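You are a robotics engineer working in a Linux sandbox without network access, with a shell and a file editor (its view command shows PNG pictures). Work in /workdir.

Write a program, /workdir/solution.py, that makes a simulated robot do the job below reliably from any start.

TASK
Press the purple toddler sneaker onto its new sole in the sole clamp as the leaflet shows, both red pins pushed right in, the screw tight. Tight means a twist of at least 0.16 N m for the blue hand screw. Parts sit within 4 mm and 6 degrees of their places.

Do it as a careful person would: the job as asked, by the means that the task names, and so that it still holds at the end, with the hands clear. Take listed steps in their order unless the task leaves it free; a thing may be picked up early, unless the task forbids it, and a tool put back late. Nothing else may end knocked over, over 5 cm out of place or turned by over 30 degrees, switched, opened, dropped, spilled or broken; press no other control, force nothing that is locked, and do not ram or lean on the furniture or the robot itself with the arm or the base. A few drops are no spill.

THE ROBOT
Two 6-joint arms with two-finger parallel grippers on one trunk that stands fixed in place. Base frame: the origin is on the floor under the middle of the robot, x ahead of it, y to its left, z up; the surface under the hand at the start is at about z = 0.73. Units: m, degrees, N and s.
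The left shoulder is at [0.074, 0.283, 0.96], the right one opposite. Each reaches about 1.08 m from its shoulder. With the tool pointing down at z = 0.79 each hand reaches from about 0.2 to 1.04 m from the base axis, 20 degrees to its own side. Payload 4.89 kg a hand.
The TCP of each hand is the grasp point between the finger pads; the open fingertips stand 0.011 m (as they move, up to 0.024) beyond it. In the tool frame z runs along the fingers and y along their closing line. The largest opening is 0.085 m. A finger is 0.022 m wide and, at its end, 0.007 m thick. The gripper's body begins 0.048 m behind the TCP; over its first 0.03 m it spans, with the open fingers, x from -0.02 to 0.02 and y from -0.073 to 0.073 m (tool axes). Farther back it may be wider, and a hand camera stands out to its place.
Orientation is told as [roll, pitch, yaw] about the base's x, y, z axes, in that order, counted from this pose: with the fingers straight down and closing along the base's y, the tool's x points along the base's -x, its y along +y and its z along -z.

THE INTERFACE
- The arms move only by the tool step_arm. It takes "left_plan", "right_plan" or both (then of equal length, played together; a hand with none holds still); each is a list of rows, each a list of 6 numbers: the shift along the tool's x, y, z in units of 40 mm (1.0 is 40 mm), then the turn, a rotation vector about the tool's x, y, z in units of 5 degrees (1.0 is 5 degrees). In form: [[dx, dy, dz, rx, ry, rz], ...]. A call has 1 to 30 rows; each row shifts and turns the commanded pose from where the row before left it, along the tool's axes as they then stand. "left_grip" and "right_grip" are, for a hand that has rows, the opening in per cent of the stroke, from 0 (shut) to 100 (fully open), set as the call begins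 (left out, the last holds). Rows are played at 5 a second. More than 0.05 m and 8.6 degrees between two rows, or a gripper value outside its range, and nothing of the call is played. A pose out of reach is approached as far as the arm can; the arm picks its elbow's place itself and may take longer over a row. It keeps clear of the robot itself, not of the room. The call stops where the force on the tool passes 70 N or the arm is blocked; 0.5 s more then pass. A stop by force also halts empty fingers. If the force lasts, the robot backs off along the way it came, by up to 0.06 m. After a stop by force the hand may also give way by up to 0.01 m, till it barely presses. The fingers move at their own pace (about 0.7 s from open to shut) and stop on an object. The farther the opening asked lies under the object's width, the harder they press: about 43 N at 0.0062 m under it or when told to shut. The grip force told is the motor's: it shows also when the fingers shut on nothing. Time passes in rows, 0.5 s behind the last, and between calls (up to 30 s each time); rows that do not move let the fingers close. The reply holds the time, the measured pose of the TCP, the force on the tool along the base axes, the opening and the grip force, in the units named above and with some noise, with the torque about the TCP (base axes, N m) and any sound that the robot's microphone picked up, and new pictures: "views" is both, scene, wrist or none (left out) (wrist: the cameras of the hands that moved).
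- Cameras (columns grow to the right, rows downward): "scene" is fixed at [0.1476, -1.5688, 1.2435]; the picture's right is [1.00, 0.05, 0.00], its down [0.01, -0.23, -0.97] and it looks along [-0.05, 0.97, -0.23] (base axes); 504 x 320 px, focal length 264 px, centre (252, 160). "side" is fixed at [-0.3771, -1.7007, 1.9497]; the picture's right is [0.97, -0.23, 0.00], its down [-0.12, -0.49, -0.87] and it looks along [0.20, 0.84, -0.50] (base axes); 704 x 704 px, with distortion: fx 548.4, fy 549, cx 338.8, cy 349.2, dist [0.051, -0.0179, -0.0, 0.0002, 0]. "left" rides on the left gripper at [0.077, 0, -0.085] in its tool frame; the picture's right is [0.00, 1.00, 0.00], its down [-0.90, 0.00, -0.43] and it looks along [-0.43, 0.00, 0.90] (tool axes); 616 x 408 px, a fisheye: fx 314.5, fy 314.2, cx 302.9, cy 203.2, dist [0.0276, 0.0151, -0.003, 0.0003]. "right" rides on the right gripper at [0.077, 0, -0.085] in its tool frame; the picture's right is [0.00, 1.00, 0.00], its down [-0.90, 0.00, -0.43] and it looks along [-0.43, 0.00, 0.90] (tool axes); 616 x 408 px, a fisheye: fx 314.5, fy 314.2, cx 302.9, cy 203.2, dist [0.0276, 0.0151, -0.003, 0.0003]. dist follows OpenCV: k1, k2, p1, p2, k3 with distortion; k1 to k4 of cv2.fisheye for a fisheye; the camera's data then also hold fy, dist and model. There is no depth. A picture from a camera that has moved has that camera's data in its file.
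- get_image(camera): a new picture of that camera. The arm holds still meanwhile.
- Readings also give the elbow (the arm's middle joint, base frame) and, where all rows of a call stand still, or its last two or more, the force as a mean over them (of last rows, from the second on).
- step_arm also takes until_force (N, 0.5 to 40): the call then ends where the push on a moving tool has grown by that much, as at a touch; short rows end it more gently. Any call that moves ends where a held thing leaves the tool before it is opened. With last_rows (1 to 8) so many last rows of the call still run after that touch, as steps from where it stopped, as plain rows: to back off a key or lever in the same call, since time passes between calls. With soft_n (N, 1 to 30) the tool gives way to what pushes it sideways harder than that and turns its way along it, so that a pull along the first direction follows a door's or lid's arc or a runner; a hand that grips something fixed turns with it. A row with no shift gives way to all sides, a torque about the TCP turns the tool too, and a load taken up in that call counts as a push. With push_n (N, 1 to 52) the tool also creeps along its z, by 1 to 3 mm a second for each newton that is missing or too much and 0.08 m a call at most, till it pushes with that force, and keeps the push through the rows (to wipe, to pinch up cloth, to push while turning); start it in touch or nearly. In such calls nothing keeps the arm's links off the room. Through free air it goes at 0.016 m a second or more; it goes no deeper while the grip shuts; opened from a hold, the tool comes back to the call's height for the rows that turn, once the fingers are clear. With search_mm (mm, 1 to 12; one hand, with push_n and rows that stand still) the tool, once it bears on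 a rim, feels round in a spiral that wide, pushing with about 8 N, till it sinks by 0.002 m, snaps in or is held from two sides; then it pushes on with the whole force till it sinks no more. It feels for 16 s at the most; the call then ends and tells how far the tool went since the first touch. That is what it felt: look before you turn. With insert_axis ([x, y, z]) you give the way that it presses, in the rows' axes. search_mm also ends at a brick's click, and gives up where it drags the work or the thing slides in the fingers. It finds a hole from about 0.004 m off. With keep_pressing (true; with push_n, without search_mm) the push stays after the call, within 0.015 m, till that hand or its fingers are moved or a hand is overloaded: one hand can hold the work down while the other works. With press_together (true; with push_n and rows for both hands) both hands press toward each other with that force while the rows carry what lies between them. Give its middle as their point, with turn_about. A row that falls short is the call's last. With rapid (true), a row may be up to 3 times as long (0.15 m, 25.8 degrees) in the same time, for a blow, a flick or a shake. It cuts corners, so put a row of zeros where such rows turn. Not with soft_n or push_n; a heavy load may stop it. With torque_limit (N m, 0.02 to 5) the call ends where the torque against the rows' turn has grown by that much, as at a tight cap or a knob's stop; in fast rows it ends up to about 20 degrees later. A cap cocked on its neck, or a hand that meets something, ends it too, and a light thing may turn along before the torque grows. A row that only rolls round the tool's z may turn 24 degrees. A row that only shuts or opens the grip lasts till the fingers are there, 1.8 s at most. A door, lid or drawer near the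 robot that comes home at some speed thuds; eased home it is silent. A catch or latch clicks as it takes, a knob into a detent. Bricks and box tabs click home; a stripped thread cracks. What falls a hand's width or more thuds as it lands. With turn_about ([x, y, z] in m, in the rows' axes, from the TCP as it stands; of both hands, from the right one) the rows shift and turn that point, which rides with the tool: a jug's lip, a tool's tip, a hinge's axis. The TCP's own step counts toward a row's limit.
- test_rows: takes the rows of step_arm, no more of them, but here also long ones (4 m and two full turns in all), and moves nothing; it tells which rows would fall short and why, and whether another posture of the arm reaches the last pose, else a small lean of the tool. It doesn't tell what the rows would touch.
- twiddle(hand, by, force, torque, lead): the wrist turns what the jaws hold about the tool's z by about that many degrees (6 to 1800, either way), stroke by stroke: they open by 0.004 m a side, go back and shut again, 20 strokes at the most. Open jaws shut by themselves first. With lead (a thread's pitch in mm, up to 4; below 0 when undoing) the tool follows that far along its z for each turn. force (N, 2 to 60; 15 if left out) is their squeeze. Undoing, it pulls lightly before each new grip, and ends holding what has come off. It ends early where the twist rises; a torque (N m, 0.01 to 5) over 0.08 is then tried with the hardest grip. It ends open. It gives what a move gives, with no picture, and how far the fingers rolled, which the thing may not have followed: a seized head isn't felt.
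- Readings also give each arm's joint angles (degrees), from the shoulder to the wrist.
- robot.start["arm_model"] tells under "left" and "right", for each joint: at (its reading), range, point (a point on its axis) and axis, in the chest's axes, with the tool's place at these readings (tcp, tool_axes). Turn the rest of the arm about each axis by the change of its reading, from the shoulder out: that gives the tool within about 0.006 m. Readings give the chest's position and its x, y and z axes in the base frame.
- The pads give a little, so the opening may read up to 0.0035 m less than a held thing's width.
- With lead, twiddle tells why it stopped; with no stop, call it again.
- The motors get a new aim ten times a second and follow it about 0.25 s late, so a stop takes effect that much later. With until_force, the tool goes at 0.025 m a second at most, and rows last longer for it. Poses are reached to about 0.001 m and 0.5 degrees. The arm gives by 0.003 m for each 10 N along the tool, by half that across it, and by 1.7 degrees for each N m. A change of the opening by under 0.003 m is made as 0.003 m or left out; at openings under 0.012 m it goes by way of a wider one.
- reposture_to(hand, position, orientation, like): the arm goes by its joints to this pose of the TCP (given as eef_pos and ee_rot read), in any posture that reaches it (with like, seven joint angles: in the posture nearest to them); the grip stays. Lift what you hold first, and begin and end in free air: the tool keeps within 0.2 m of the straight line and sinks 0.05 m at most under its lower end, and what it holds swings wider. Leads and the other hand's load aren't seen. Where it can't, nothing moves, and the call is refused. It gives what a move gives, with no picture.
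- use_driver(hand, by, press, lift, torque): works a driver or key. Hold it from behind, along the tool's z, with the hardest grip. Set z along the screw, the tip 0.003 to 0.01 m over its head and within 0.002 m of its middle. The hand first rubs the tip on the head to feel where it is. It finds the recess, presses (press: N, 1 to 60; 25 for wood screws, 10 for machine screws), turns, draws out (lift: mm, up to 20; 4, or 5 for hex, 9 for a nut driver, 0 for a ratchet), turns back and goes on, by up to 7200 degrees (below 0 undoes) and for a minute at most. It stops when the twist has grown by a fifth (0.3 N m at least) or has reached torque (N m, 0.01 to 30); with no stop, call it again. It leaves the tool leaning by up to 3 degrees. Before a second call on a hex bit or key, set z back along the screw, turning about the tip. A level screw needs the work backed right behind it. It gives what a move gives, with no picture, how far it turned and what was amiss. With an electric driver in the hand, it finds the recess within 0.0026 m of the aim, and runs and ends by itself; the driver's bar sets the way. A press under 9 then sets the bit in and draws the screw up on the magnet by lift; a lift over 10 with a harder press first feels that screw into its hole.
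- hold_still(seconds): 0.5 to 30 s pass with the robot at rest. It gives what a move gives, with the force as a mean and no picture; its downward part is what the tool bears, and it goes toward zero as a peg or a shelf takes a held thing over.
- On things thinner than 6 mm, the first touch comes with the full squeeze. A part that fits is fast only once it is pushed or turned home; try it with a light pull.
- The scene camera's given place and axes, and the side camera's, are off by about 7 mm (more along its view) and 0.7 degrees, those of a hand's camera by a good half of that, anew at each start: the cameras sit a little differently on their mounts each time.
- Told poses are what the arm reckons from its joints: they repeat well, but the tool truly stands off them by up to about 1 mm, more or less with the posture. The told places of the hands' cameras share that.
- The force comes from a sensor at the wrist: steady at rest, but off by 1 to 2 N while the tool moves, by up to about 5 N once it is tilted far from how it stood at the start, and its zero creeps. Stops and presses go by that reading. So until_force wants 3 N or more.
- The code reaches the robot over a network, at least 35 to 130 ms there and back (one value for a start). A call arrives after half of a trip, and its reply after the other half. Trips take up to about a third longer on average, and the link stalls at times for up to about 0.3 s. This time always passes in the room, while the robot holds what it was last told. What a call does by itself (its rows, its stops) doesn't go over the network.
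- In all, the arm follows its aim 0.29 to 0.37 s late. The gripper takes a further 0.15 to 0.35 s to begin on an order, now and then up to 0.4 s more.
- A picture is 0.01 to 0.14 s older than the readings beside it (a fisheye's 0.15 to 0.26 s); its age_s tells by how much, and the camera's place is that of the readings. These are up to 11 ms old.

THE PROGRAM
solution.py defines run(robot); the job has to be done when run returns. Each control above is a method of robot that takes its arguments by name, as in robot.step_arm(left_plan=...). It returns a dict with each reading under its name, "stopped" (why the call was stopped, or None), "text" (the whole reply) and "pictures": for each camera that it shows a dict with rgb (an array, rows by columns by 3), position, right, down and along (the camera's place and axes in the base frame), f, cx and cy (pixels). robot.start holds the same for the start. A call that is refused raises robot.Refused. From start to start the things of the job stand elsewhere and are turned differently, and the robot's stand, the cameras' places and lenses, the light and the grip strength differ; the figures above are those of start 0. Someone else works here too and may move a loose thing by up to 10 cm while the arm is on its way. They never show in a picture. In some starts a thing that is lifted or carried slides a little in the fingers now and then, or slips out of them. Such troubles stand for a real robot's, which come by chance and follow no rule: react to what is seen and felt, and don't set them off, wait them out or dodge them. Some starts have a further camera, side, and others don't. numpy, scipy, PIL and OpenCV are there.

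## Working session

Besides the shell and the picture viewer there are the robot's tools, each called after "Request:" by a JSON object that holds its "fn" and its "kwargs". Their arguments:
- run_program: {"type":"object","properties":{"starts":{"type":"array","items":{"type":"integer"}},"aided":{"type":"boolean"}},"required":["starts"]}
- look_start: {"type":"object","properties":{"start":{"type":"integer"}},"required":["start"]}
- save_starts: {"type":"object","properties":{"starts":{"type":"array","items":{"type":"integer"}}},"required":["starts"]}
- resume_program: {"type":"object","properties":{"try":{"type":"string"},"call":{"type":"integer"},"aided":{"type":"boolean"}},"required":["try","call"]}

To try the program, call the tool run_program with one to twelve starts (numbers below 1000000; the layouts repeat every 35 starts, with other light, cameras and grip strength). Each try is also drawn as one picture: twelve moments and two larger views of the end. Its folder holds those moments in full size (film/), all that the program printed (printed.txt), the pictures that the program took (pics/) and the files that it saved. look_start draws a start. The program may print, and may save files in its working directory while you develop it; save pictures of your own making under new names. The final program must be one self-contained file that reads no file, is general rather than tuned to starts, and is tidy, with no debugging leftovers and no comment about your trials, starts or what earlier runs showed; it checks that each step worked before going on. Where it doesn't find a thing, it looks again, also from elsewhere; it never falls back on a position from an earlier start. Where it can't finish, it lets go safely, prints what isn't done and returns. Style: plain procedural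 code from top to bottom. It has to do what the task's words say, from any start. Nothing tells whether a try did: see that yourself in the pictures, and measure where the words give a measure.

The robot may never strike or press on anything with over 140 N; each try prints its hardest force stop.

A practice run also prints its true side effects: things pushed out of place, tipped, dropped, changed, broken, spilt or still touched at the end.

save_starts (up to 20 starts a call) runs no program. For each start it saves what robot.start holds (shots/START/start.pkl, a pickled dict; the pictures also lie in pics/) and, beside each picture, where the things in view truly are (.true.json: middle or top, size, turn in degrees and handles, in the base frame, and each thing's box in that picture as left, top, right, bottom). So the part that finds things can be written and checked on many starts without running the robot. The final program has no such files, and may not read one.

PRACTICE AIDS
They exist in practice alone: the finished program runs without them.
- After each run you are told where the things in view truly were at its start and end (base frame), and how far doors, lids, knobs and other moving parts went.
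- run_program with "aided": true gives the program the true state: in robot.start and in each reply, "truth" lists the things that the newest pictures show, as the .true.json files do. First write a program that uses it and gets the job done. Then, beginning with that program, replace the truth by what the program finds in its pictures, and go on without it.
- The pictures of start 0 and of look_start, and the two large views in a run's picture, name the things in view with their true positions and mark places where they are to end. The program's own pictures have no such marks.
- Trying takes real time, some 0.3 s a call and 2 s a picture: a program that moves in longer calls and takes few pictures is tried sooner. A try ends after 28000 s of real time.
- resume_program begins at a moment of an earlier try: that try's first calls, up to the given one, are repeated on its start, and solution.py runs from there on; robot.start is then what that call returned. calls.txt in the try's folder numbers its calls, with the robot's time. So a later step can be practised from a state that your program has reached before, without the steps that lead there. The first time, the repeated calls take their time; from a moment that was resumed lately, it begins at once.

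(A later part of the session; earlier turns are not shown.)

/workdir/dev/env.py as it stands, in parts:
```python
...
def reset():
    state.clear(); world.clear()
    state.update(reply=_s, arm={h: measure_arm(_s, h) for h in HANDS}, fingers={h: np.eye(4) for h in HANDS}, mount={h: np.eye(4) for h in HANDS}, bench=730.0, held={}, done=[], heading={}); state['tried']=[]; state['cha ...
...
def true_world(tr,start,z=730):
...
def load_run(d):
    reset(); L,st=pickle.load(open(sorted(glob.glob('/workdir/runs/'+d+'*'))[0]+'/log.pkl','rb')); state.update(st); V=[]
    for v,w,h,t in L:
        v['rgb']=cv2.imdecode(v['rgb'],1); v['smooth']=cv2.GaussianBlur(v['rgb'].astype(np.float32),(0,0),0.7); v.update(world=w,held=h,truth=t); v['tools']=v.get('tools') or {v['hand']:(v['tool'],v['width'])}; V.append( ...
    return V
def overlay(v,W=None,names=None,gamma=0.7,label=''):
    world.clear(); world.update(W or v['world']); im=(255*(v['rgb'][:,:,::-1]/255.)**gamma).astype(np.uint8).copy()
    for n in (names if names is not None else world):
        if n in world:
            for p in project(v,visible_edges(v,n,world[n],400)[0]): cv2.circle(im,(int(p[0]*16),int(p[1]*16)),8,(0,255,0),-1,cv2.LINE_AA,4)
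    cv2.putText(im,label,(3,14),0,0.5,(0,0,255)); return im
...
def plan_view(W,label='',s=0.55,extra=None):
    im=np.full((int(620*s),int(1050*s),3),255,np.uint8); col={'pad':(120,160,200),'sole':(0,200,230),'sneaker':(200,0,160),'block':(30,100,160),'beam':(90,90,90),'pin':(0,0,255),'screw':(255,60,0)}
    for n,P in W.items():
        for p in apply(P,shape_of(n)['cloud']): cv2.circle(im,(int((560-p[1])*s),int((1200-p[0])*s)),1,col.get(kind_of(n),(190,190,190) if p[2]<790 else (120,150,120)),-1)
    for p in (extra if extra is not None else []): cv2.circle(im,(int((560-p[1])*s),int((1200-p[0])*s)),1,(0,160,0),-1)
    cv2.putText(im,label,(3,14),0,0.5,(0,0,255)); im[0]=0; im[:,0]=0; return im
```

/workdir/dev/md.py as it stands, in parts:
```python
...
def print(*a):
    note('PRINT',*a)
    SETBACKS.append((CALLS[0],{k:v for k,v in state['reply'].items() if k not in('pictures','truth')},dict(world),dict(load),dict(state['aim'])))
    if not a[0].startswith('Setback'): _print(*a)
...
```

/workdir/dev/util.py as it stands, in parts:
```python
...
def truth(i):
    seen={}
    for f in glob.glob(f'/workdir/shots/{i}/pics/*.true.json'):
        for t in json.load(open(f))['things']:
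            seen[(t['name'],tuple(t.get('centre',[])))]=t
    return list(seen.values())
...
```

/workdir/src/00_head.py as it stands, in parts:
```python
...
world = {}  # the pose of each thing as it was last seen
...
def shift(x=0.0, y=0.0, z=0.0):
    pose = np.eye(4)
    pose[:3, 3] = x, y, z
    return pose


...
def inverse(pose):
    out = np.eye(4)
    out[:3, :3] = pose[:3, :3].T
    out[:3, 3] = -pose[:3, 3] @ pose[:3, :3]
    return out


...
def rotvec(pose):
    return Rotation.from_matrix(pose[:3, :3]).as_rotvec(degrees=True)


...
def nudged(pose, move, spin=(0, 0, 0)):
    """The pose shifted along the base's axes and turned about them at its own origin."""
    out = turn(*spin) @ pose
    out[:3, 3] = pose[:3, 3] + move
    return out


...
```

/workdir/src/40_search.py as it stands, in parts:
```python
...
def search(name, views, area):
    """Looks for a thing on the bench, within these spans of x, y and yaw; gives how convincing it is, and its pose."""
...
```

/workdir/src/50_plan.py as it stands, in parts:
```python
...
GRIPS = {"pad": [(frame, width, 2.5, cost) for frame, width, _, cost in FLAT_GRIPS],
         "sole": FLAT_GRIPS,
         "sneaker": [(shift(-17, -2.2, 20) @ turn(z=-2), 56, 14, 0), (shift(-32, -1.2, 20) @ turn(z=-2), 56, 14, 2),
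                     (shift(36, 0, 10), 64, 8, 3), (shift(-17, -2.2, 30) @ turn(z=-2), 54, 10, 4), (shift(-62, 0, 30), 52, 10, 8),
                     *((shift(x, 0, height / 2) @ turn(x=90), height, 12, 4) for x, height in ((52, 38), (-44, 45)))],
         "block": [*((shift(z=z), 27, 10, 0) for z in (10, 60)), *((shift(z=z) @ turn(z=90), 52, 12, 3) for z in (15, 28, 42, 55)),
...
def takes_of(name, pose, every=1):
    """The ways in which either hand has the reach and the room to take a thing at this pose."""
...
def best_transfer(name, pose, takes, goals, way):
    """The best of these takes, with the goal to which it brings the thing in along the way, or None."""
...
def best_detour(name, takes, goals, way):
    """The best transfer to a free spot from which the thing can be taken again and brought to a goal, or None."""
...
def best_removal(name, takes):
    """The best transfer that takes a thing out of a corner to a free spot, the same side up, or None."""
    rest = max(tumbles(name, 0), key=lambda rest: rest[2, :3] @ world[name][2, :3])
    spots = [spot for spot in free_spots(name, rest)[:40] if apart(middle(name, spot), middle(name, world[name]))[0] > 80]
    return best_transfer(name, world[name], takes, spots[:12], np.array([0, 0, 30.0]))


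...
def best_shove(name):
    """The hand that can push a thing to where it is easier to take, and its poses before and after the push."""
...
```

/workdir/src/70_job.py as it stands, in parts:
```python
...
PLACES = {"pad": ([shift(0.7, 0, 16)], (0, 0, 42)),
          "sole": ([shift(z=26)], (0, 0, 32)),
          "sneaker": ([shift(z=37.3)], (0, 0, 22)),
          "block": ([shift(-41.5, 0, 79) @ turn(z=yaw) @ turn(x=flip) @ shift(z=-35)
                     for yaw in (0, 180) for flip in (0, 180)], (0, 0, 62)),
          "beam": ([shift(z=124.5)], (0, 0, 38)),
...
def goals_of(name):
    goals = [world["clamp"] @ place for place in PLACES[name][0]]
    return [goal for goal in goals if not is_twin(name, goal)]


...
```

```bash
cd /workdir && cat src/40_search.py; ls dev; cat dev/env.py dev/plan_all.py dev/tplan.py
```

```text
# ---------------------------------------------------------------- finding things

# Limits of (pinkness, yellowness), both counted from the colour of the bench.
COLOURS = {"red": ((0.25, -0.38), (2, 0.2)), "purple": ((0.15, -2), (1, -0.33)), "blue": ((-0.4, -2), (0.12, -0.44)),
           "yellow": ((-1, 0.3), (0, 2)), "tan": ((0.04, -0.1), (0.14, 0.15)), "wood": ((-0.07, 0.045), (0.05, 0.4)),
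           "grey": ((-0.12, -0.45), (0.12, -0.11)), "pale": ((-0.08, -0.16), (0.05, 0.15)), "warm": ((-0.1, -0.1), (0.1, 0.5))}
# The ways in which a thing can rest on the bench, the usual one first.
RESTS = {"pin": [shift(z=9), shift(z=14) @ turn(x=90), shift(z=18) @ turn(y=-90)],
         "screw": [shift(z=8.8) @ turn(y=-97), shift(z=66), shift(z=7) @ turn(y=180)],
         "block": [shift(), shift(0, 35, 13.5) @ turn(x=90), shift(-35, 0, 26) @ turn(y=90)]}
# The steps by which the long parts roll over when they fall.
ROLLS = {"pad": 180, "sole": 180, "sneaker": 60, "beam": 90}
CELL = 2.0
ON_BENCH = (4, 4, 0, 0, 0, 6)


def rests_of(name):
    return RESTS.get(kind_of(name), [shift()])


def hues(view):
    red, green, blue = np.moveaxis(np.log(cv2.GaussianBlur(view["smooth"], (0, 0), 1.0) + 8), 2, 0)
    return np.dstack([red - green - 0.55 * (green - blue), green - blue])


def bench_hue(views):
    """The commonest warm colour in these views."""
    found = np.concatenate([hues(view)[::4, ::4][view["smooth"][::4, ::4, 0] > 50] for view in views])
    return np.median(found[found[:, 1] > 0.12], axis=0)


def painted(view, colour):
    """Where the view shows this colour."""
    if colour not in view:
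        view[colour] = cv2.inRange(hues(view) - state["hue"][view["hand"]], *COLOURS[colour])
    return view[colour]


def colour_share(name, pose, views, tint=None):
    """How much of the thing would be in sight, and how much of that has its colours, or this tint."""
    shape = shape_of(name)
    every = len(shape["skin"]) // 400 + 1
    points, colours = apply(pose, shape["skin"][::every]), shape["colour"][::every]
    normals, sums = shape["normal"][::every] @ pose[:3, :3].T, np.zeros(2)
    for view in views:
        facing = np.maximum(0, (unit(camera(view)[:3, 3] - points) * normals).sum(1))
        weight = facing * in_sight(view, points, {**world, name: pose}) / facing.sum()
        right = sum(sample(painted(view, tint or colour), project(view, points)[None])[0] / 255 * (colours == colour)
                    for colour in set(colours))
        sums += weight.sum(), weight @ right
    return sums[0], sums[1] / (sums[0] + 0.05)


def good_views(name, pose, views, count):
    """The views that show most of the thing, from nearby."""
    points = some_points(name, pose)
    others = {other: place for other, place in world.items() if other != name}
    worth = [in_sight(view, points, others).mean() ** 2 / length(camera(view)[:3, 3] - points.mean(0)) for view in views]
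    return [views[i] for i in np.argsort(worth)[::-1][:count] if worth[i] > 0]


def bench_map(views, points, reading):
    """The mean of what the views read at a grid of points; near views count more."""
    votes, voters = 0.0, 0.3
    for view in views:
        pixels = project(view, points)
        weight = cv2.erode(sample(free_pixels(view), pixels), None) * (350 / length(points - camera(view)[:3, 3]))
        votes, voters = votes + weight[..., None] * reading(view, pixels), voters + weight[..., None]
    return np.float32(votes / voters)


def doubled(x, y):
    """A direction at twice its angle, so that opposite ones are the same."""
    return np.stack([x * x - y * y, 2 * x * y], -1)


def edge_directions(view, pixels):
    flat = sample(cv2.GaussianBlur(view["smooth"], (0, 0), 1.0), pixels)
    hue = unit(flat)
    changes = [3.5 * change - 2.5 * hue * (change * hue).sum(-1, keepdims=True) for change in np.gradient(flat, axis=(0, 1))]
    across = doubled(*changes).sum(-2) / (length(flat)[..., None] + 40) ** 2
    return -across / (length(across)[..., None] + 0.0016)


def patch_filter(points, size):
    """A filter that answers to a patch shaped like these points from above."""
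    inside = np.zeros((2 * size + 1, 2 * size + 1), np.uint8)
    inside[tuple(np.round(points[:, :2] / CELL + size).astype(int).T)] = 1
    inside = cv2.morphologyEx(inside, cv2.MORPH_CLOSE, np.ones((5, 5), np.uint8))
    around = cv2.dilate(inside, cv2.getStructuringElement(cv2.MORPH_ELLIPSE, (11, 11))) - inside
    return (inside / inside.sum() - around / around.sum())[..., None]


def outline_filter(points, along, size):
    """A filter that answers to edges through these points."""
    directions, out = doubled(along[:, 0], along[:, 1]), np.zeros((2 * size + 1, 2 * size + 1, 2))
    np.add.at(out, tuple(np.round(points[:, :2] / CELL + size).astype(int).T), directions - 0.7 * directions.mean(0))
    return 2.5 * out / len(points)


def likely_poses(name, rest, views, area, count):
    """The places in the area where colours and outline fit the thing best."""
    shape = shape_of(name)
    grid = np.stack(np.meshgrid(*(np.arange(*span, CELL) for span in area[:2]), [state["bench"]], indexing="ij"), -1)[:, :, 0]
    skin, edge, along = apply(rest, shape["skin"]), apply(rest, shape["edge"]), shape["along"] @ rest[:3, :3].T
    level = creases(shape) & (abs(along[:, 2]) < 0.3)
    top = max(set(edge[level, 2].round()), key=lambda z: (abs(edge[level, 2] - z) < 1.5).sum() * (1.3 if z > 5 else 1))
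    rim = level & (abs(edge[:, 2] - top) < 3)
    upper = shape["normal"] @ rest[2, :3] > -0.5
    patches = {colour: skin[upper & (shape["colour"] == colour)] for colour in set(shape["colour"][upper])}
    maps = [np.mean([bench_map(views, grid + [0, 0, height], lambda view, pixels: sample(painted(view, colour), pixels)[..., None] / 255)
                     for height in set(np.minimum(np.percentile(points[:, 2], [30, 60]), top).round())], axis=0)
            for colour, points in patches.items()]
    maps = cv2.split(np.dstack(maps + [bench_map(views, grid + [0, 0, top], edge_directions)]))
    size, yaws, scores = int(length(skin[:, :2]).max() / CELL) + 8, np.arange(*area[2], 5), []
    for yaw in yaws:
        spin = turn(z=yaw)
        filters = [patch_filter(apply(spin, points), size) for points in patches.values()]
        filters = cv2.split(np.dstack(filters + [outline_filter(apply(spin, edge[rim]), apply(spin, along[rim]), size)]))
        scores.append(sum(cv2.filter2D(one, -1, other, borderType=cv2.BORDER_REPLICATE) for one, other in zip(maps, filters)))
    poses, scores = [], np.array(scores)
    for _ in range(count):
        k, i, j = np.unravel_index(scores.argmax(), scores.shape)
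        if scores[k, i, j] > 0.2:
            poses.append(shift(*grid[i, j]) @ turn(z=yaws[k]) @ rest)
        scores[np.arange(k - 8, k + 9) % len(yaws), max(i - 15, 0):i + 16, max(j - 15, 0):j + 16] = 0
    return poses


def score_of(name, pose, views, agreement):
    """How convincing a fit is: less so where the thing would be mostly hidden or sunk into the bench.

    The block is often no yellower than the bench, so any warm colour counts for it.
    """
    seen, share = colour_share(name, pose, views)
    share = max(share, 0.2, 0.65 * colour_share(name, pose, views, "warm")[1] if name == "block" else 0)
    sunk = state["bench"] - apply(pose, shape_of(name)["cloud"])[:, 2].min()
    return agreement * share * min(1, seen / (0.25 * len(views) + 0.01)) * np.clip(1.5 - sunk / 8, 0, 1)


def judged(name, pose, views, spread):
    """Fits a thing in the views that show it best; gives how convincing that is, and its pose."""
    views = good_views(name, pose, views, 5)
    pose, agreement = fit(name, pose, views, spread)
    return score_of(name, pose, views, agreement), pose


def around(point, radius):
    return (point[0] - radius, point[0] + radius), (point[1] - radius, point[1] + radius), (0, 360)


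def is_twin(name, pose):
    """Whether the other pin's head lies there."""
    return any(other != name and kind_of(other) == kind_of(name) and apart(pose @ shift(-9), place @ shift(-9))[0] < 14
               for other, place in world.items())


def search(name, views, area):
    """Looks for a thing on the bench, within these spans of x, y and yaw; gives how convincing it is, and its pose."""
    best = 0.0, None
    for rest in rests_of(name):
        for guess in likely_poses(name, rest, views, around(best[1][:, 3], 90) if best[0] > 0.27 else area, 5):
            score, pose = judged(name, guess, views, ON_BENCH)
            if score > best[0] and not is_twin(name, pose):
                best = score, pose
    return best


def rolls(name):
    return [turn(x=angle) for angle in range(0, 360, ROLLS.get(name, 360))]


def tumbles(name, *heights):
    """The usual rests of a part rolled about its length, at these heights over the bench."""
    spins = [rest @ roll for rest in rests_of(name) for roll in rolls(name)]
    return [shift(z=height - apply(spin, shape_of(name)["cloud"])[:, 2].min()) @ spin for spin in spins for height in heights]


def search_thoroughly(name, views, area):
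    """Like search, for a part that may have fallen: it may lie any side up, lean on something or be in the clamp."""
    flat, pose = search(name, views, area)
    chance, centre, options = np.random.default_rng(0), middle(name, shift()), []
    guesses = [goal @ centre @ roll @ inverse(centre) for goal in goals_of(name) for roll in rolls(name)] + ([pose] if flat else [])
    guesses += [guess for rest in tumbles(name, 2, 20, 38) for guess in likely_poses(name, rest, views, area, 2)]
    extent = shape_of(name)["cloud"].var(0)
    looseness = np.minimum(1.3, 32 / np.sqrt(extent.sum() - extent))
    for jolt in (22, 18, 12, 6, 0):
        options += [judged(name, guess, views, np.array([6, 6, 8, 12, 12, 10]) * (jolt + 8) / 30) for guess in guesses]
        options = sorted((option for option in options if not is_twin(name, option[1])), key=lambda option: -option[0])
        changes = [(guess, turn(*jolt * chance.normal(0, looseness))) for _, guess in options[:5] * 2 + options[:1] * 3]
        changes += [(guess, roll) for _, guess in options[:1 + (name != "sneaker")] for roll in rolls(name)[1:]]
        guesses = [guess @ centre @ change @ inverse(centre) for guess, change in changes]
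    return best_of([(flat, pose)] + [option for option in options if option[0] > flat + 0.05])


Q3.pkl
ba0.py
base0.py
cover.py
downs.py
drop.py
ed.py
env.py
finds.py
flip.py
grips.py
held.py
held_flat.pkl
held_sneaker.pkl
kin0.py
lf.py
m.py
m2.py
md.py
mf.py
mp.py
pics.py
pin.py
plan_all.py
r1.py
refine.py
routes.py
see.py
tfind.py
tools.py
tplan.py
util.py
x.py
zoom.py
import glob, pickle, sys, time; sys.path.insert(0,"/workdir/dev")
for _f in sorted(glob.glob('/workdir/src/*.py')): exec(compile(open(_f).read(), _f, 'exec'))
from util import sheet
np.set_printoptions(precision=2, suppress=True, linewidth=170)
_s=pickle.load(open('/workdir/shots/0/start.pkl','rb'))
def reset():
    state.clear(); world.clear()
    state.update(reply=_s, arm={h: measure_arm(_s, h) for h in HANDS}, fingers={h: np.eye(4) for h in HANDS}, mount={h: np.eye(4) for h in HANDS}, bench=730.0, held={}, done=[], heading={}); state['tried']=[]; state['chance']=np.random.default_rng(0)
def load_survey(d):
    reset()
    log,tr=pickle.load(open(d+'/log.pkl','rb')); V=[]
    for h,T,w,p in log:
        v=make_view(h,p); v['tools']={h:(T,w)}; V.append(v)
    return V,list({(t['name'],tuple(t['centre'])):t for t in tr}.values())
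SUR=sorted(glob.glob('/workdir/runs/006_*'),key=lambda d:int(d.split('start')[1]))
def load_q3():
    reset(); V=[]
    for i,p in enumerate(pickle.load(open('/workdir/dev/Q3.pkl','rb'))):
        h='right' if i<38 else 'left'
        v=make_view(h,p); C=shift(77,0,-85); C[:3,:3]=np.array([[0,1,0],[-.9026,0,-.4305],[-.4305,0,.9026]]).T
        v['tools']={h:(v['told']@inverse(C),85)}; V.append(v)
    return V
LYING=shift(z=8.8)@turn(y=-97)
def true_pose(kind,c,yaw,z=730):
    T=shift(1000*c[0],1000*c[1],z)@turn(z=yaw)
    if kind=='pin': return T@turn(z=90)@shift(-14.5,0,9)
    if kind=='screw': return T@turn(z=90)@shift(-29.3)@LYING
    return T
W3={'clamp':true_pose('',(.86,-.02),-90),'stand':true_pose('',(.89,-.325),-90),'pad':true_pose('',(0.744,0.345),-176),'sole':true_pose('',(0.885,0.213),170),
 'sneaker':true_pose('',(0.767,-0.262),86),'block':true_pose('',(0.656,-0.277),-164),'beam':true_pose('',(0.701,-0.034),-137),
 'first pin':true_pose('pin',(0.662,0.188),-140),'second pin':true_pose('pin',(0.662,-0.205),45),'screw':true_pose('screw',(0.854,-0.412),-169)}
def crop(view,pts,size=460,gamma=0.6,dots=None,pad=12):
    """zoomed crop around 3D points with dots [(points,colour)]"""
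    px=project(view,pts); lo=np.maximum(px.min(0)-pad,0); hi=np.minimum(px.max(0)+pad,[615,407])
    if (hi-lo).min()<20: return None
    s=size/(hi-lo).max(); M=np.array([[s,0,-lo[0]*s],[0,s,-lo[1]*s]])
    im=cv2.warpAffine(view['rgb'][:,:,::-1],M,tuple(((hi-lo)*s).astype(int).tolist()),flags=cv2.INTER_CUBIC)
    im=(255*(im/255.)**gamma).astype(np.uint8)
    for P,c in dots or []:
        for p in ((project(view,P) if P.shape[1]==3 else P)-lo)*s: cv2.circle(im,(int(p[0]*16),int(p[1]*16)),12,c,-1,cv2.LINE_AA,4)
    return im
def best_views(V,name,n,part=None,pose=None):
    P=apply(world[name] if pose is None else pose,shape_of(name)['cloud'] if part is None else part); sc=[]
    for i,v in enumerate(V):
        s=in_sight(v,P[::5],{}); sc.append(s.mean()**2/length(camera(v)[:3,3]-P.mean(0)))
    return [i for i in np.argsort(sc)[::-1][:n] if sc[i]>0]
def show(V,name,n=8,size=620,part=None,pose=None):
    pose=world[name] if pose is None else pose
    P=apply(pose,shape_of(name)['cloud'] if part is None else part); ims=[]
    for i in best_views(V,name,n,part,pose):
        e,_=visible_edges(V[i],name,pose,1200)
        im=crop(V[i],P,size,dots=[(e,(0,255,0))],gamma=0.6)
        if im is not None: cv2.putText(im,str(i),(3,14),0,0.5,(0,0,255)); ims.append(im)
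    return ims
def diff(a,b):
    d=inverse(a)@b; return np.r_[d[:3,3],rotvec(d)]
KIND={'shaped foam pad':'pad','small white sole':'sole','purple toddler sneaker':'sneaker','wooden pressing block':'block','cross beam':'beam','red lock pin':'pin','blue hand screw':'screw','press leaflet':'leaflet','small polishing brush':'brush'}
def true_world(tr,start,z=730):
    sh={13:-50,1:50,5:50,24:50,21:100}.get(start%35,0)/1000
    W={'clamp':true_pose('',(.86,-.02+sh),-90,z),'stand':true_pose('',(.89,-.325+sh),-90,z)}
    for t in tr:
        k=KIND.get(t['name'])
        if k:
            P=true_pose(k,t['centre'],t['yaw'],z)
            if k=='screw' and t['tilt']<20: P=true_pose('',t['centre'],t['yaw']+90,z)@shift(z=66)
            W[k if k!='pin' else ('second pin' if 'first pin' in W else 'first pin')]=P
    return W
import os
def cal_survey(d):
    V,tr=load_survey(d); f=d+'/cal.pkl'
    if not os.path.exists(f):
        calibrate(V); pickle.dump((state['mount'],state['bench']),open(f,'wb'))
    state['mount'],state['bench']=pickle.load(open(f,'rb'))
    return V,true_world(tr,int(d.split('start')[1]),state['bench'])
def load_run(d):
    reset(); L,st=pickle.load(open(sorted(glob.glob('/workdir/runs/'+d+'*'))[0]+'/log.pkl','rb')); state.update(st); V=[]
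    for v,w,h,t in L:
        v['rgb']=cv2.imdecode(v['rgb'],1); v['smooth']=cv2.GaussianBlur(v['rgb'].astype(np.float32),(0,0),0.7); v.update(world=w,held=h,truth=t); v['tools']=v.get('tools') or {v['hand']:(v['tool'],v['width'])}; V.append(v)
    return V
def overlay(v,W=None,names=None,gamma=0.7,label=''):
    world.clear(); world.update(W or v['world']); im=(255*(v['rgb'][:,:,::-1]/255.)**gamma).astype(np.uint8).copy()
    for n in (names if names is not None else world):
        if n in world:
            for p in project(v,visible_edges(v,n,world[n],400)[0]): cv2.circle(im,(int(p[0]*16),int(p[1]*16)),8,(0,255,0),-1,cv2.LINE_AA,4)
    cv2.putText(im,label,(3,14),0,0.5,(0,0,255)); return im
def note(*a): pass
def pose_state(v):
    """puts the offline state at the moment of a logged view"""
    r={}
    for h,(T,w) in v['tools'].items():
        r[h+'_eef_pos']=T[:3,3]/1000; r[h+'_ee_rot']=Rotation.from_matrix((T@turn(y=-180))[:3,:3]).as_euler('xyz',degrees=True)
        r[h+'_gripper_width']=w/1000; r[h+'_joint angles']=np.insert(joints_for(h,T,0),2,0)
    state['reply']=r; state['aim']={h:v['tools'][h][0] for h in HANDS}
    world.clear(); world.update(v['world']); load.clear(); load.update(v['held'])
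def plan_view(W,label='',s=0.55,extra=None):
    im=np.full((int(620*s),int(1050*s),3),255,np.uint8); col={'pad':(120,160,200),'sole':(0,200,230),'sneaker':(200,0,160),'block':(30,100,160),'beam':(90,90,90),'pin':(0,0,255),'screw':(255,60,0)}
    for n,P in W.items():
        for p in apply(P,shape_of(n)['cloud']): cv2.circle(im,(int((560-p[1])*s),int((1200-p[0])*s)),1,col.get(kind_of(n),(190,190,190) if p[2]<790 else (120,150,120)),-1)
    for p in (extra if extra is not None else []): cv2.circle(im,(int((560-p[1])*s),int((1200-p[0])*s)),1,(0,160,0),-1)
    cv2.putText(im,label,(3,14),0,0.5,(0,0,255)); im[0]=0; im[:,0]=0; return im
exec(open('/workdir/dev/env.py').read())
from util import truth
def note(*a): pass
L=[int(a) for a in sys.argv[2:]] or range(int(sys.argv[1]),35,2)
for i in L:
    reset(); world.update(true_world(truth(i),i)); out=[]; t=time.time()
    for name in PLACES:
        if name not in world: out.append(name+':unseen'); world[name]=goals_of(name)[0]; continue
        way=world['clamp'][:3,:3]@PLACES[name][1]; takes=takes_of(name,world[name])
        p=best_transfer(name,world[name],takes,goals_of(name),way); d=p or best_detour(name,takes,goals_of(name),way)
        out.append('%s:%s'%(name[:3],'NONE(%d)'%len(takes) if not d else '%s%s%.0f%s'%('' if p else 'D',d['hand'][0],d['cost'],'n' if d['gap']<10 else '')))
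        world[name]=p['goal'] if p else goals_of(name)[0]
    print(i,' '.join(out),'%.0fs'%(time.time()-t),flush=True)
exec(open('/workdir/dev/env.py').read())
for f in sorted(glob.glob('/workdir/finds/*.pkl')):
    if sys.argv[2:] and not any(a in f for a in sys.argv[2:]): continue
    name,vs,t,last,st=pickle.load(open(f,'rb'))
    if max(x['tilt'] for x in t)<int(sys.argv[1]): continue
    reset(); state.update(st); world.update(vs[0]['world'])
    if not os.path.exists(f+'.npy'):
        for v in vs: v['rgb']=cv2.imdecode(v['rgb'],1); v['smooth']=cv2.GaussianBlur(v['rgb'].astype(np.float32),(0,0),0.7)
        s,P=search_thoroughly(name,vs,around(last,180)); np.save(f+'.npy',P); print('score',s)
    world[name]=np.load(f+'.npy'); t0=time.time(); way=world["clamp"][:3, :3] @ PLACES[name][1]
    takes=takes_of(name,world[name]); kind='direct'; plan=best_transfer(name,world[name],takes,goals_of(name),way)
    if not plan: kind='detour'; plan=best_detour(name,takes,goals_of(name),way)
    t1=time.time()
    if not plan: kind='handover'; plan=best_handover(name,takes)
    if not plan: kind='removal'; plan=best_removal(name,takes)
    info=''
    if not plan:
        kind='drag'
        try: h,p,w=best_shove(name); info=(h,world[name][:3,3],p[:3,3],p[:3,2],w[:3,3]-p[:3,3])
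        except Setback as e: kind='NONE'
    elif kind=='handover': info=[(p['hand'],round(p['cost'],1),p['grip'][:3,3].round(),(plan['meeting']@p['grip'])[:3,2:].T.round(1).tolist()) for p in (plan,plan['second'])]
    print(os.path.basename(f)[:-4],name,t[-1]['tilt'],len(takes),kind,'%.0f+%.0fs'%(t1-t0,time.time()-t1),str(info).replace('array','').replace('np.float64',''),flush=True)
```

```bash
cd /workdir && cat > dev/x.py <<'E'
exec(open('/workdir/dev/env.py').read())
from util import truth
import copy
def note(*a): pass
G0=list(GRIPS['screw'])
def which(p):
    if not p: return 'NONE'
    g=p['grip']; 
    return '%s w%d c%.1f y=%s'%(p['hand'][0],p['width'],p['cost'],g[:3,1].round(2))
for i in range(int(sys.argv[1]),35,2):
    reset(); world.update(true_world(truth(i),i))
    if 'screw' not in world: print(i,'unseen'); continue
    for name in list(PLACES)[:-1]: world[name]=goals_of(name)[0]
    name='screw'; way=world['clamp'][:3,:3]@PLACES[name][1]; out=[]
    for G in (G0,[G0[0]]+G0[3:]):
        GRIPS['screw']=G
        takes=takes_of(name,world[name]); p=best_transfer(name,world[name],takes,goals_of(name),way)
        out.append(which(p)+' (%d)'%len(takes))
    print(i,world[name][:3,3].round(),world[name][:3,2].round(1),out[0],'' if out[0][:20]==out[1][:20] else ' -> '+out[1],flush=True)
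E
(python dev/x.py 0 > /tmp/a0 &  python dev/x.py 1 > /tmp/a1; wait); cat /tmp/a0 /tmp/a1 | sort -n
```

```text
0 [ 826. -334.  739.] [ 1.   0.  -0.1] r w56 c3.6 y=[-0. -1.  0.] (451) 
1 [ 938. -287.  739.] [-0.7 -0.7 -0.1] r w14 c7.2 y=[-0. -0. -1.] (160) 
2 [ 933. -282.  739.] [ 0.   1.  -0.1] r w56 c6.7 y=[-0. -1.  0.] (110) 
3 [ 848. -383.  739.] [-0.2  1.  -0.1] r w14 c7.2 y=[0. 0. 1.] (561) 
4 [ 981. -323.  739.] [ 0.9  0.4 -0.1] r w14 c10.0 y=[0. 0. 1.] (220) 
5 [ 840. -271.  739.] [ 0.3  0.9 -0.1] r w14 c7.2 y=[-0. -0. -1.] (407) 
6 [1081. -214.  739.] [ 0.4  0.9 -0.1] NONE (9)  -> NONE (5)
7 [ 951. -300.  739.] [-0.9  0.3 -0.1] r w56 c6.4 y=[-0. -1.  0.] (224) 
8 [ 987. -313.  739.] [ 0.9  0.5 -0.1] r w14 c10.0 y=[0. 0. 1.] (203) 
9 [ 829. -369.  739.] [-0.1  1.  -0.1] r w14 c7.2 y=[0. 0. 1.] (538) 
10 [ 834. -369.  739.] [ 0.9  0.5 -0.1] r w56 c3.5 y=[0. 1. 0.] (648) 
11 [1066. -319.  739.] [-0.1 -1.  -0.1] r w14 c8.6 y=[ 0. -0. -1.] (73) 
12 [ 972. -296.  739.] [-0.9  0.5 -0.1] r w56 c3.8 y=[-0. -1.  0.] (271) 
13 [ 805. -378.  739.] [ 1.   0.  -0.1] r w56 c3.5 y=[-0. -1.  0.] (881) 
14 [ 984. -306.  739.] [ 0.2 -1.  -0.1] r w14 c7.8 y=[ 0. -0. -1.] (279) 
15 [ 993. -114.  739.] [ 0.1  1.  -0.1] r w14 c11.5 y=[-0. -0. -1.] (82) 
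16 [ 804. -330.  739.] [ 0.9 -0.4 -0.1] r w56 c3.5 y=[-0. -1.  0.] (896) 
17 [1005. -263.  739.] [ 1.  -0.1 -0.1] r w14 c14.2 y=[0. 0. 1.] (160) 
18 [ 840. -341.  739.] [-0.8  0.6 -0.1] r w56 c6.3 y=[-0. -1.  0.] (266) 
19 [1049. -276.  739.] [ 0.1  1.  -0.1] r w14 c8.7 y=[0. 0. 1.] (93) 
20 [1006. -336.  739.] [-1.   0.  -0.1] r w56 c4.7 y=[0. 1. 0.] (274) 
21 [ 805. -227.  739.] [-0.9  0.5 -0.1] r w56 c3.4 y=[0. 1. 0.] (983) 
22 [1001. -252.  739.] [ 1.   0.2 -0.1] r w14 c14.5 y=[0. 0. 1.] (175) 
23 [1047. -380.  739.] [ 0.9 -0.4 -0.1] r w14 c14.1 y=[0. 0. 1.] (125) 
24 [ 925. -260.  796.] [0. 0. 1.] r w56 c0.3 y=[0. 1. 0.] (220) 
25 [1007. -240.  739.] [ 0.2  1.  -0.1] r w14 c8.4 y=[0. 0. 1.] (206) 
26 [1010. -319.  739.] [ 1.   0.1 -0.1] r w14 c14.5 y=[0. 0. 1.] (159) 
27 [ 961. -299.  739.] [-0.4 -0.9 -0.1] r w14 c7.8 y=[ 0. -0. -1.] (224) 
28 [ 937. -288.  739.] [-0.5  0.9 -0.1] r w14 c7.5 y=[0. 0. 1.] (159) 
29 [ 822. -367.  739.] [ 0.8 -0.6 -0.1] r w14 c7.2 y=[-0. -0. -1.] (688) 
30 [ 788. -349.  739.] [ 0.8 -0.6 -0.1] r w56 c3.5 y=[0. 1. 0.] (1042) 
31 [1020. -303.  739.] [-0.2  1.  -0.1] r w14 c7.8 y=[0. 0. 1.] (196) 
32 [ 953. -375.  739.] [ 1.  -0.  -0.1] r w14 c9.0 y=[0. 0. 1.] (224) 
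33 [ 954. -344.  739.] [-0.8 -0.5 -0.1] r w14 c7.2 y=[0. 0. 1.] (241) 
34 [ 852. -280.  739.] [ 0.1  1.  -0.1] r w56 c6.4 y=[-0. -1.  0.] (216) 
```

```bash
cd /workdir && ls -d runs/*start6 runs/*start76 runs/*start41 2>/dev/null; grep -n -A28 "plan screw" runs/031_start76*/printed.txt | cut -c1-220 | head -70; for d in runs/*_start6; do echo $d; grep -E "screw" $d/printed.txt | cut -c1-200; done
```

```text
runs/020_start6
runs/021_start6
runs/022_start6
runs/031_start76
runs/020_start6
Not done: the screw could not be put in its place
runs/021_start6
runs/022_start6
Done: the sneaker is pressed onto its sole, both pins are in and the screw is tight.
```

```bash
cd /workdir && cat k.sh s.sh dev/m.py dev/tools.py; ls runs/031_start76; for d in runs/031_start76 runs/022_start6; do echo $d; grep -A40 "plan screw" $d/notes.txt | cut -c1-220 | head -24; done
```

```text
# k.sh RUN_startS : the key events
sed 's/array//g' /workdir/runs/$1/notes.txt | grep -E "PRINT|find|shove|FLIP|DROP|plan|TEXT|Trace|Error|neighb|pushed|moved" | sed 's/  */ /g; s/\[ /[/g; s/\.[0-9]\{1,2\}\([] ]\)/&/g' | awk '/ plan /{sub(/\[[^c].*/,"")} / find /{sub(/\[[^c][^]]*\] /,"")} {print}' | sed 's/[()]//g; s/\.,/,/g; s/PRINT Setback/!/; s/; the commanded.*//' | cut -c1-${W:-130}
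# s.sh RUN : setbacks and odd events of each try
for d in /workdir/runs/$1_*; do echo "== $(basename $d) $(grep stroke $d/notes.txt | tail -1 | awk '{print $5}') $(tail -1 $d/notes.txt | sed 's/.*wall/wall/')"; grep -E "Setback|TEXT|shove |pushed|moved|plan [a-z ]*False|Trace" $d/notes.txt | sed 's/array//g; s/PRINT Setback/!/; s/wall.*//; s/  */ /g; s/; the commanded.*//' | cut -c1-${W:-100}; done
_run=run; _print=print; SETBACKS=[]
def print(*a):
    note('PRINT',*a)
    SETBACKS.append((CALLS[0],{k:v for k,v in state['reply'].items() if k not in('pictures','truth')},dict(world),dict(load),dict(state['aim'])))
    if not a[0].startswith('Setback'): _print(*a)
def run(robot):
    try: _run(Counted(robot))
    except Exception as e:
        import traceback; note(traceback.format_exc()); _print('CRASH',e)
    finish(); pickle.dump(SETBACKS,open('setbacks.pkl','wb'))
import pickle, time
T0=time.time()
np.set_printoptions(precision=2, suppress=True, linewidth=200)
LOG=[]; NOTES=[]; CALLS=[0]
def diff(a,b):
    d=inverse(a)@b; return np.r_[d[:3,3],rotvec(d)]
def note(*a):
    f=lambda x: '%.2f'%x if isinstance(x,(float,np.floating)) else str(np.array(x)) if isinstance(x,tuple) else str(x)
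    NOTES.append('[c%d v%d] '%(CALLS[0],len(LOG)-1)+' '.join(f(x) for x in a)+(' wall %d cpu %d'%(time.time()-T0,time.process_time()) if a[0] in('SNAP','PRINT') else ''))
_look=look
def look(hand):
    v=_look(hand)
    LOG.append(({k:(x if k!='rgb' else cv2.imencode('.png',x)[1]) for k,x in v.items() if k!='smooth'},dict(world),dict(load),state['reply'].get('truth')))
    return v
class Counted:
    def __init__(s,r): s.r=r; s.start=r.start; s.Refused=r.Refused
    def __getattr__(s,k):
        def f(**a):
            out=getattr(s.r,k)(**a); CALLS[0]+=1
            t=[l for l in out['text'].split('\n') if any(w in l.lower() for w in('sound','short','reach','heard'))]
            if out.get('stopped') and 'as was asked' not in out['stopped'] and 'torque' not in out['stopped']: t.append('STOP '+out['stopped'])
            if max(length(out[h+'_ft_force']) for h in HANDS)>35: t.append('FORCE %s %s'%(out['left_ft_force'],out['right_ft_force']))
            if t: note('TEXT',' / '.join(t)[:300])
            return out
        return f
SNAP={}
def snap(label):
    SNAP[CALLS[0]]=pickle.dumps(({k:v for k,v in state.items() if k not in('robot','reply')},world)); note('SNAP',label)
def restore(robot,folder,call):
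    s,w=pickle.loads(pickle.load(open(folder+'/snap.pkl','rb'))[call]); state.update(s,robot=robot,reply=robot.start); world.update(w); CALLS[0]=call; state['aim']={h:tool_now(h) for h in HANDS}
def finish():
    pickle.dump((LOG,{k:state.get(k) for k in('mount','bench','hue')}),open('log.pkl','wb')); pickle.dump(SNAP,open('snap.pkl','wb'))
    open('notes.txt','w').write('\n'.join(NOTES)+'\n')
KIND={'shaped foam pad':'pad','small white sole':'sole','purple toddler sneaker':'sneaker','wooden pressing block':'block','cross beam':'beam','red lock pin':'pin','blue hand screw':'screw'}
def tru(name):
    return [(np.array(t['centre'])*1000,t.get('yaw'),t.get('tilt')) for t in state['reply'].get('truth') or [] if KIND.get(t['name'])==kind_of(name)]
calls.txt
film
film.png
log.pkl
notes.txt
pics
printed.txt
setbacks.pkl
snap.pkl
solution.py
runs/031_start76
[c242 v90] plan screw False False 14.22 12.00 [ 0.47  0.5  -0.73] [ 0.26  0.64 -0.73]
[c248 v91] pick screw right 0.39 [-0.07  1.02 -0.58 -0.09 -0.    0.01] 0.39 []
[c251 v92]   between 0.37 None [-1.18 -1.07 -1.28]
[c252 v92] TEXT STOP stopped in row 5 (right hand): the held thing left the tool; the commanded pose is now the measured one
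[c254 v92] TEXT STOP stopped in row 6 (right hand): the held thing left the tool; the commanded pose is now the measured one
[c254 v92]   shut 56 28.90 0.20 [-1.21 -0.79 -0.23]
[c255 v93] PRINT Setback: the screw is not in the fingers wall 1064 cpu 142
[c266 v96] find screw 0.32 [1097.37 -205.11  740.12 -120.99  -26.49 -107.04] []
[c266 v96] plan screw False False 13.11 12.00 [ 0.62  0.29 -0.73] [ 0.    0.68 -0.73]
[c270 v97] pick screw right 0.34 [-0.13  0.06 -1.04  0.52  0.   -0.06] 0.34 []
[c273 v98]   between 0.22 None [-0.68 -0.22 -1.04]
[c274 v98]   shut 11 11.60 34.90 [-0.81 -0.08 -1.04]
[c275 v99]   load 0.19 1.00 [-0.98 -0.1  -0.62 -0.5  -0.3   0.32] 11.60
[c290 v102] find screw 0.40 [719.6  -16.45 740.12 -74.94 -74.06 -66.3 ] []
[c290 v102] plan screw True False 3.44 12.00 [-0.01 -0.6  -0.8 ] [ 0.    0.87 -0.5 ]
[c294 v103] pick screw right 0.33 [ 0.32  0.4   2.57  0.32  0.   -0.04] 0.33 []
[c297 v104]   between 0.29 None [0.98 0.21 1.18]
[c298 v104]   shut 56 56.00 34.50 [1.04 0.27 1.4 ]
[c299 v105]   load 0.34 1.00 [-1.57  0.34  0.59 -0.45  0.32  0.22] 56.00
[c305 v107]   load 0.41 1.00 [-1.29 -0.97 -0.56 -0.03 -1.11 -0.48] 56.00
[c308 v109]   load 0.40 1.00 [-0.52 -0.07 -0.43  0.35 -1.01 -0.32] 56.00
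[c311 v109]   down True [ 0.16  0.18 -0.38] [-2.4 -2.  -0.2]
[c313 v111]   load 0.43 1.00 [ 0.59  0.02  0.07  0.11 -1.26 -0.16] 56.00
[c313 v111]   seated [ 0.43  0.14 -0.39  0.02 -1.47 -0.06]
runs/022_start6
[c240 v94] plan screw False 15.16 12.00 [ 0.51  0.46 -0.73] [ 0.64 -0.26 -0.73]
[c246 v95] pick screw right 0.44 [-0.04 -0.1  -0.32 -0.03  0.    0.  ] 0.44 [(array([1070., -241.,  742.]), 159.0, 97)]
[c249 v96]   between 0.40 None [-0.66 -1.59 -1.07]
[c250 v96]   shut 56 49.20 18.10 [-0.32 -0.67  0.61]
[c251 v97]   load 0.22 1.00 [-0.61  0.8   0.82  8.23 -0.61 -2.8 ] 49.20
[c266 v100] find screw 0.45 [ 756.44  -25.75  739.11 -134.55   -0.63 -119.04] [(array([728., -26., 742.]), 91.0, 97)]
[c266 v100] plan screw True 3.65 12.00 [-0.12 -0.   -0.99] [ 1. -0.  0.]
[c269 v101] pick screw right 0.47 [ 0.04 -0.85  0.3  -0.03  0.    0.  ] 0.47 [(array([728., -26., 742.]), 91.0, 97)]
[c272 v102]   between 0.39 None [-0.49  0.42  0.01]
[c273 v102]   shut 56 55.90 25.70 [-0.55  0.62  0.16]
[c274 v103]   load 0.41 1.00 [-0.34 -0.26 -0.59  0.4  -0.08 -0.11] 55.90
[c280 v105]   load 0.39 1.00 [-0.7  -0.39  0.06  0.07 -0.28 -0.05] 55.90
[c283 v107]   load 0.40 1.00 [-0.07  1.34  0.2   0.07  0.11  0.01] 55.90
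[c286 v107]   down True [ 0.11  0.17 -0.03] [-1.2 -2.7 -0.2]
[c288 v109]   load 0.37 1.00 [-0.7  -0.1  -0.21 -0.14 -0.33 -0.28] 55.90
[c288 v109]   seated [-0.81 -0.3  -0.21 -0.19 -0.18 -0.12]
[c292 v111]   after 0.41 [-0.25 -0.44 -0.27 -0.02  0.29  0.42] [(array([860.,  21., 897.]), 90.0, 0)]
[c292 v111] SNAP tighten
[c301 v111]   stroke 144.80 0.05 [-2.8 -2.7  5.7]
[c306 v111]   stroke 144.97 0.02 [0.5 0.8 3.1]
[c311 v111]   stroke 145.14 0.03 [ 1.2 -0.5  3.6]
[c316 v111]   stroke 145.34 0.04 [0.6 0.8 3.4]
[c322 v111]   stroke 145.16 0.03 [0.7 0.1 3. ]
[c327 v111]   stroke 145.09 0.03 [ 2.  -1.4  5. ]
```

```bash
cd /workdir && cat > dev/x.py <<'E'
exec(open('/workdir/dev/env.py').read())
from util import truth
G0=list(GRIPS['screw'])
def which(p):
    if not p: return 'NONE'
    g=p['grip']; 
    return '%s w%d c%.1f gap %d y=%s skew %s at %s'%(p['hand'][0],p['width'],p['cost'],p['gap'],g[:3,1].round(2),rotvec(inverse(p['grip'])@p['take']).round(),g[:3,3].round())
for r,k in (('031_start76',90),('022_start6',94)):
    V=load_run(r); world.update(V[k]['world']); print(r,world['screw'][:3,3],world['screw'][:3,2],world['leaflet'][:3,3])
    name='screw'; way=world['clamp'][:3,:3]@PLACES[name][1]; out=[]
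    S=world['screw'].copy()
    for G in (G0,[G0[0]]+G0[3:],[G0[0]]+G0[3:]+[(shift(z=-52),9,8,8),(shift(z=-14),14.4,8,8)]):
      GRIPS['screw']=G
      for d in ((0,0,0),(3,0,0),(-3,2,0)):
        world['screw']=nudged(S,d)
        takes=takes_of(name,world[name]); p=best_transfer(name,world[name],takes,goals_of(name),way); k='direct'
        if not p: p=best_detour(name,takes,goals_of(name),way); k='detour'
        if not p: p=best_removal(name,takes); k='removal'
        if not p:
            try: h,a,b=best_shove(name); k=('shove',h,a[:3,3],b[:3,3]-a[:3,3])
            except Setback as e: k='NO SHOVE'
        print(len(G),d,k,which(p),len(takes),flush=True)
    world['screw']=S
    cv2.imwrite('v/a.png',np.vstack([cv2.resize(plan_view(world),(616,364)),overlay(V[91]) if r[2]=='1' else overlay(V[95])]))
E
python dev/x.py
```

```text
031_start76 [1078.32 -214.46  740.12] [ 0.35  0.93 -0.12] [1148.38   38.76  731.32]
8 (0, 0, 0) detour r w56 c14.7 gap 12 y=[ 0.    0.94 -0.34] skew [-3. -0.  4.] at [ 15.  -4. -11.] 9
8 (3, 0, 0) detour r w56 c15.0 gap 12 y=[ 0.    0.94 -0.34] skew [-3. -0.  4.] at [ 15.  -4. -11.] 9
8 (-3, 2, 0) detour r w56 c13.9 gap 12 y=[ 0.    0.94 -0.34] skew [ 0. -0.  0.] at [ 15.  -4. -11.] 15
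6 (0, 0, 0) detour r w11 c22.4 gap 12 y=[0. 1. 0.] skew [-13.  -0.  -9.] at [ 17.   0. -49.] 5
6 (3, 0, 0) detour r w11 c22.7 gap 12 y=[0. 1. 0.] skew [-13.  -0.  -9.] at [ 17.   0. -49.] 5
6 (-3, 2, 0) detour r w11 c22.2 gap 12 y=[0. 1. 0.] skew [-13.  -0.  -9.] at [ 17.   0. -49.] 8
8 (0, 0, 0) detour r w9 c17.1 gap 12 y=[0. 1. 0.] skew [-7.  0.  5.] at [ 11.   0. -65.] 14
8 (3, 0, 0) detour r w9 c17.5 gap 12 y=[0. 1. 0.] skew [-7.  0.  5.] at [ 11.   0. -65.] 13
8 (-3, 2, 0) detour r w9 c16.9 gap 12 y=[0. 1. 0.] skew [-7.  0.  5.] at [ 11.   0. -65.] 22
022_start6 [1080.14 -215.16  739.11] [ 0.35  0.93 -0.12] [1149.95   38.34  730.31]
8 (0, 0, 0) detour r w56 c14.9 gap 12 y=[ 0.    0.94 -0.34] skew [-3. -0.  4.] at [ 15.  -4. -11.] 9
8 (3, 0, 0) detour r w56 c15.2 gap 12 y=[ 0.    0.94 -0.34] skew [-3. -0.  4.] at [ 15.  -4. -11.] 9
8 (-3, 2, 0) detour r w56 c14.1 gap 12 y=[ 0.    0.94 -0.34] skew [-0.  0.  0.] at [ 15.  -4. -11.] 13
6 (0, 0, 0) detour r w11 c22.6 gap 12 y=[ 0. -1.  0.] skew [13. -0. -9.] at [ 17.   0. -49.] 5
6 (3, 0, 0) detour r w11 c22.9 gap 12 y=[0. 1. 0.] skew [-13.  -0.  -9.] at [ 17.   0. -49.] 5
6 (-3, 2, 0) detour r w11 c22.3 gap 12 y=[0. 1. 0.] skew [-13.  -0.  -9.] at [ 17.   0. -49.] 6
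8 (0, 0, 0) detour r w9 c17.3 gap 12 y=[0. 1. 0.] skew [-7.  0.  5.] at [ 11.   0. -65.] 14
8 (3, 0, 0) detour r w9 c21.7 gap 12 y=[ 0. -1.  0.] skew [13. -0. -9.] at [ 15.   0. -61.] 10
8 (-3, 2, 0) detour r w9 c17.0 gap 12 y=[0. 1. 0.] skew [-7.  0.  5.] at [ 11.   0. -65.] 17
```

View /workdir/v/a.png

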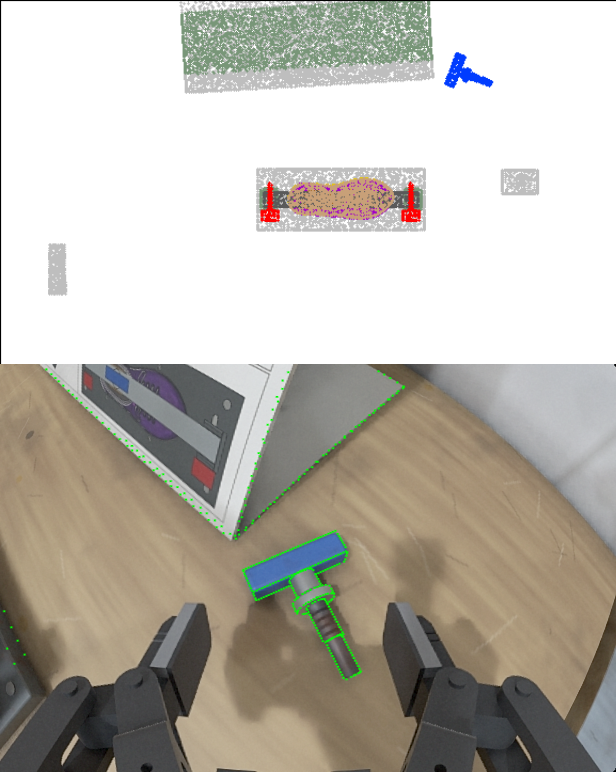

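```bash
cd /workdir && cat dev/m2.py dev/mp.py dev/r1.py | head -60; grep SNAP runs/031_start76/notes.txt runs/022_start6/notes.txt | cut -c1-80; cat dev/downs.py | head -30; for r in 028 031; do grep -h -B1 -A1 "seated" runs/${r}_*/notes.txt | head -0; done; python - <<'E'
import glob,re,numpy as np
D={}
for f in sorted(glob.glob('/workdir/runs/031_*/notes.txt')):
    n=None
    for l in open(f):
        m=re.search(r'plan ([a-z ]+?) (True|False)',l)
        if m: n=m.group(1)
        if ' seated ' in l: D.setdefault(n,[]).append([float(x) for x in re.findall(r'-?\d+\.?\d*',l.split('seated')[1])])
np.set_printoptions(precision=1,suppress=True,linewidth=150)
for n in ('pad','sole','sneaker','block','beam'):
    a=np.array(D[n]); print(n,np.hypot(a[:,0],a[:,1]))
E
```

```text
def run(robot):
    robot=Counted(robot)
    restore(robot,'/workdir/runs/016_start3',305); CALLS[0]=295
    try:
        hand='left'
        tz=lambda: state['reply'][hand+'_ft_torque'][2]
        note(tz(),tool_now(hand)[:3,3])
        play(hand,[],40,rest=7)
        A=state['aim'][hand]
        play(hand,[A@shift(z=7.5*i/90)@turn(z=7.5*i) for i in range(1,25)],rest=2); note(tz())
        play(hand,[],72,rest=5)
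        play(hand,[A@shift(z=2)@turn(z=180-20*i) for i in range(1,10)],rest=2); note(tz())
        play(hand,[],40,rest=7); T=tool_now(hand); top=0
        for k in range(34):
            st=play(hand,[state['aim'][hand]@shift(z=5/90)@turn(z=5)],rest=1)
            note(5*(k+1),st,diff(T,tool_now(hand))[[2,5]],force(hand),tz(),opening(hand)); top=max(top,tz())
            if abs(tz())>1.6 or tz()<top-0.2: break
        play(hand,[],72,rest=5); look(hand); note(tz(),diff(T,tool_now(hand))[[2,5]],tru('screw'))
        snap('end')
    except Exception as e:
        import traceback; note(traceback.format_exc())
    finish()
# leaves the pins short
def push_in(end, inward):
    hand = load["hand"]
    if not slide(hand, nudged(end, -43 * inward), 1.5, until_force=6):
        slide(hand, nudged(end, -(18 if load['name']=='first pin' else 3) * inward), 2.5, until_force=38)
_run=run; _print=print; SETBACKS=[]
def print(*a):
    note('PRINT',*a)
    SETBACKS.append((CALLS[0],{k:v for k,v in state['reply'].items() if k not in('pictures','truth')},dict(world),dict(load),dict(state['aim'])))
    if not a[0].startswith('Setback'): _print(*a)
def run(robot):
    try: _run(Counted(robot))
    except Exception as e:
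        import traceback; note(traceback.format_exc()); _print('CRASH',e)
    finish(); pickle.dump(SETBACKS,open('setbacks.pkl','wb'))
def run(robot):
    r=robot.start; print(r['text'][:900])
    S=pickle.load(open('/workdir/runs/022_start17/snap.pkl','rb'))
    restore(Counted(robot),'/workdir/runs/022_start17',82)
    look('right')
    travel('left',pointing_down(700,200,900,-50,45),85)
    look('left'); print(state['reply']['truth'] and [(t['name'],t['centre'],t.get('yaw'),t.get('tilt')) for t in state['reply']['truth'] if t['name'] in KIND])
    finish()
runs/031_start76/notes.txt:[c30 v13] SNAP pad wall 368 cpu 57
runs/031_start76/notes.txt:[c58 v24] SNAP sole wall 474 cpu 66
runs/031_start76/notes.txt:[c89 v35] SNAP sneaker wall 573 cpu 76
runs/031_start76/notes.txt:[c121 v46] SNAP block wall 690 cpu 89
runs/031_start76/notes.txt:[c150 v57] SNAP beam wall 769 cpu 96
runs/031_start76/notes.txt:[c180 v68] SNAP first pin wall 845 cpu 104
runs/031_start76/notes.txt:[c210 v79] SNAP second pin wall 917 cpu 113
runs/031_start76/notes.txt:[c242 v90] SNAP screw wall 995 cpu 119
runs/022_start6/notes.txt:[c30 v13] SNAP pad
runs/022_start6/notes.txt:[c66 v28] SNAP sole
runs/022_start6/notes.txt:[c93 v39] SNAP sneaker
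runs/022_start6/notes.txt:[c126 v50] SNAP block
runs/022_start6/notes.txt:[c154 v61] SNAP beam
runs/022_start6/notes.txt:[c182 v72] SNAP first pin
runs/022_start6/notes.txt:[c211 v83] SNAP second pin
runs/022_start6/notes.txt:[c240 v94] SNAP screw
runs/022_start6/notes.txt:[c292 v111] SNAP tighten
exec(open('/workdir/dev/env.py').read())
import re
def downs(run,name):
    V=load_run(run); out=[]
    for l in open(glob.glob('/workdir/runs/'+run+'*')[0]+'/notes.txt'):
        m=re.match(r'\[c\d+ v(\d+)\]   down',l)
        if m and V[int(m.group(1))]['held']['name']==name: out.append(int(m.group(1)))
    return V,out
pad [1.2 0.8 0.6 0.4 0.7 0.8 1.  1.2 1.2 0.4 0.5 0.6]
sole [0.5 1.1 0.4 0.9 0.5 0.6 0.8 1.  1.3 0.8 0.7 0.8]
sneaker [0.6 0.2 0.8 0.6 0.7 0.9 0.7 0.6 1.6 0.7 1.1 1.1]
block [2.4 0.6 0.1 1.6 0.9 1.5 1.4 0.8 1.5 3.3 2.3 1.3]
beam [1.2 1.2 1.  1.  0.7 0.6 0.6 1.1 0.5 0.1 0.4 0.3]
```

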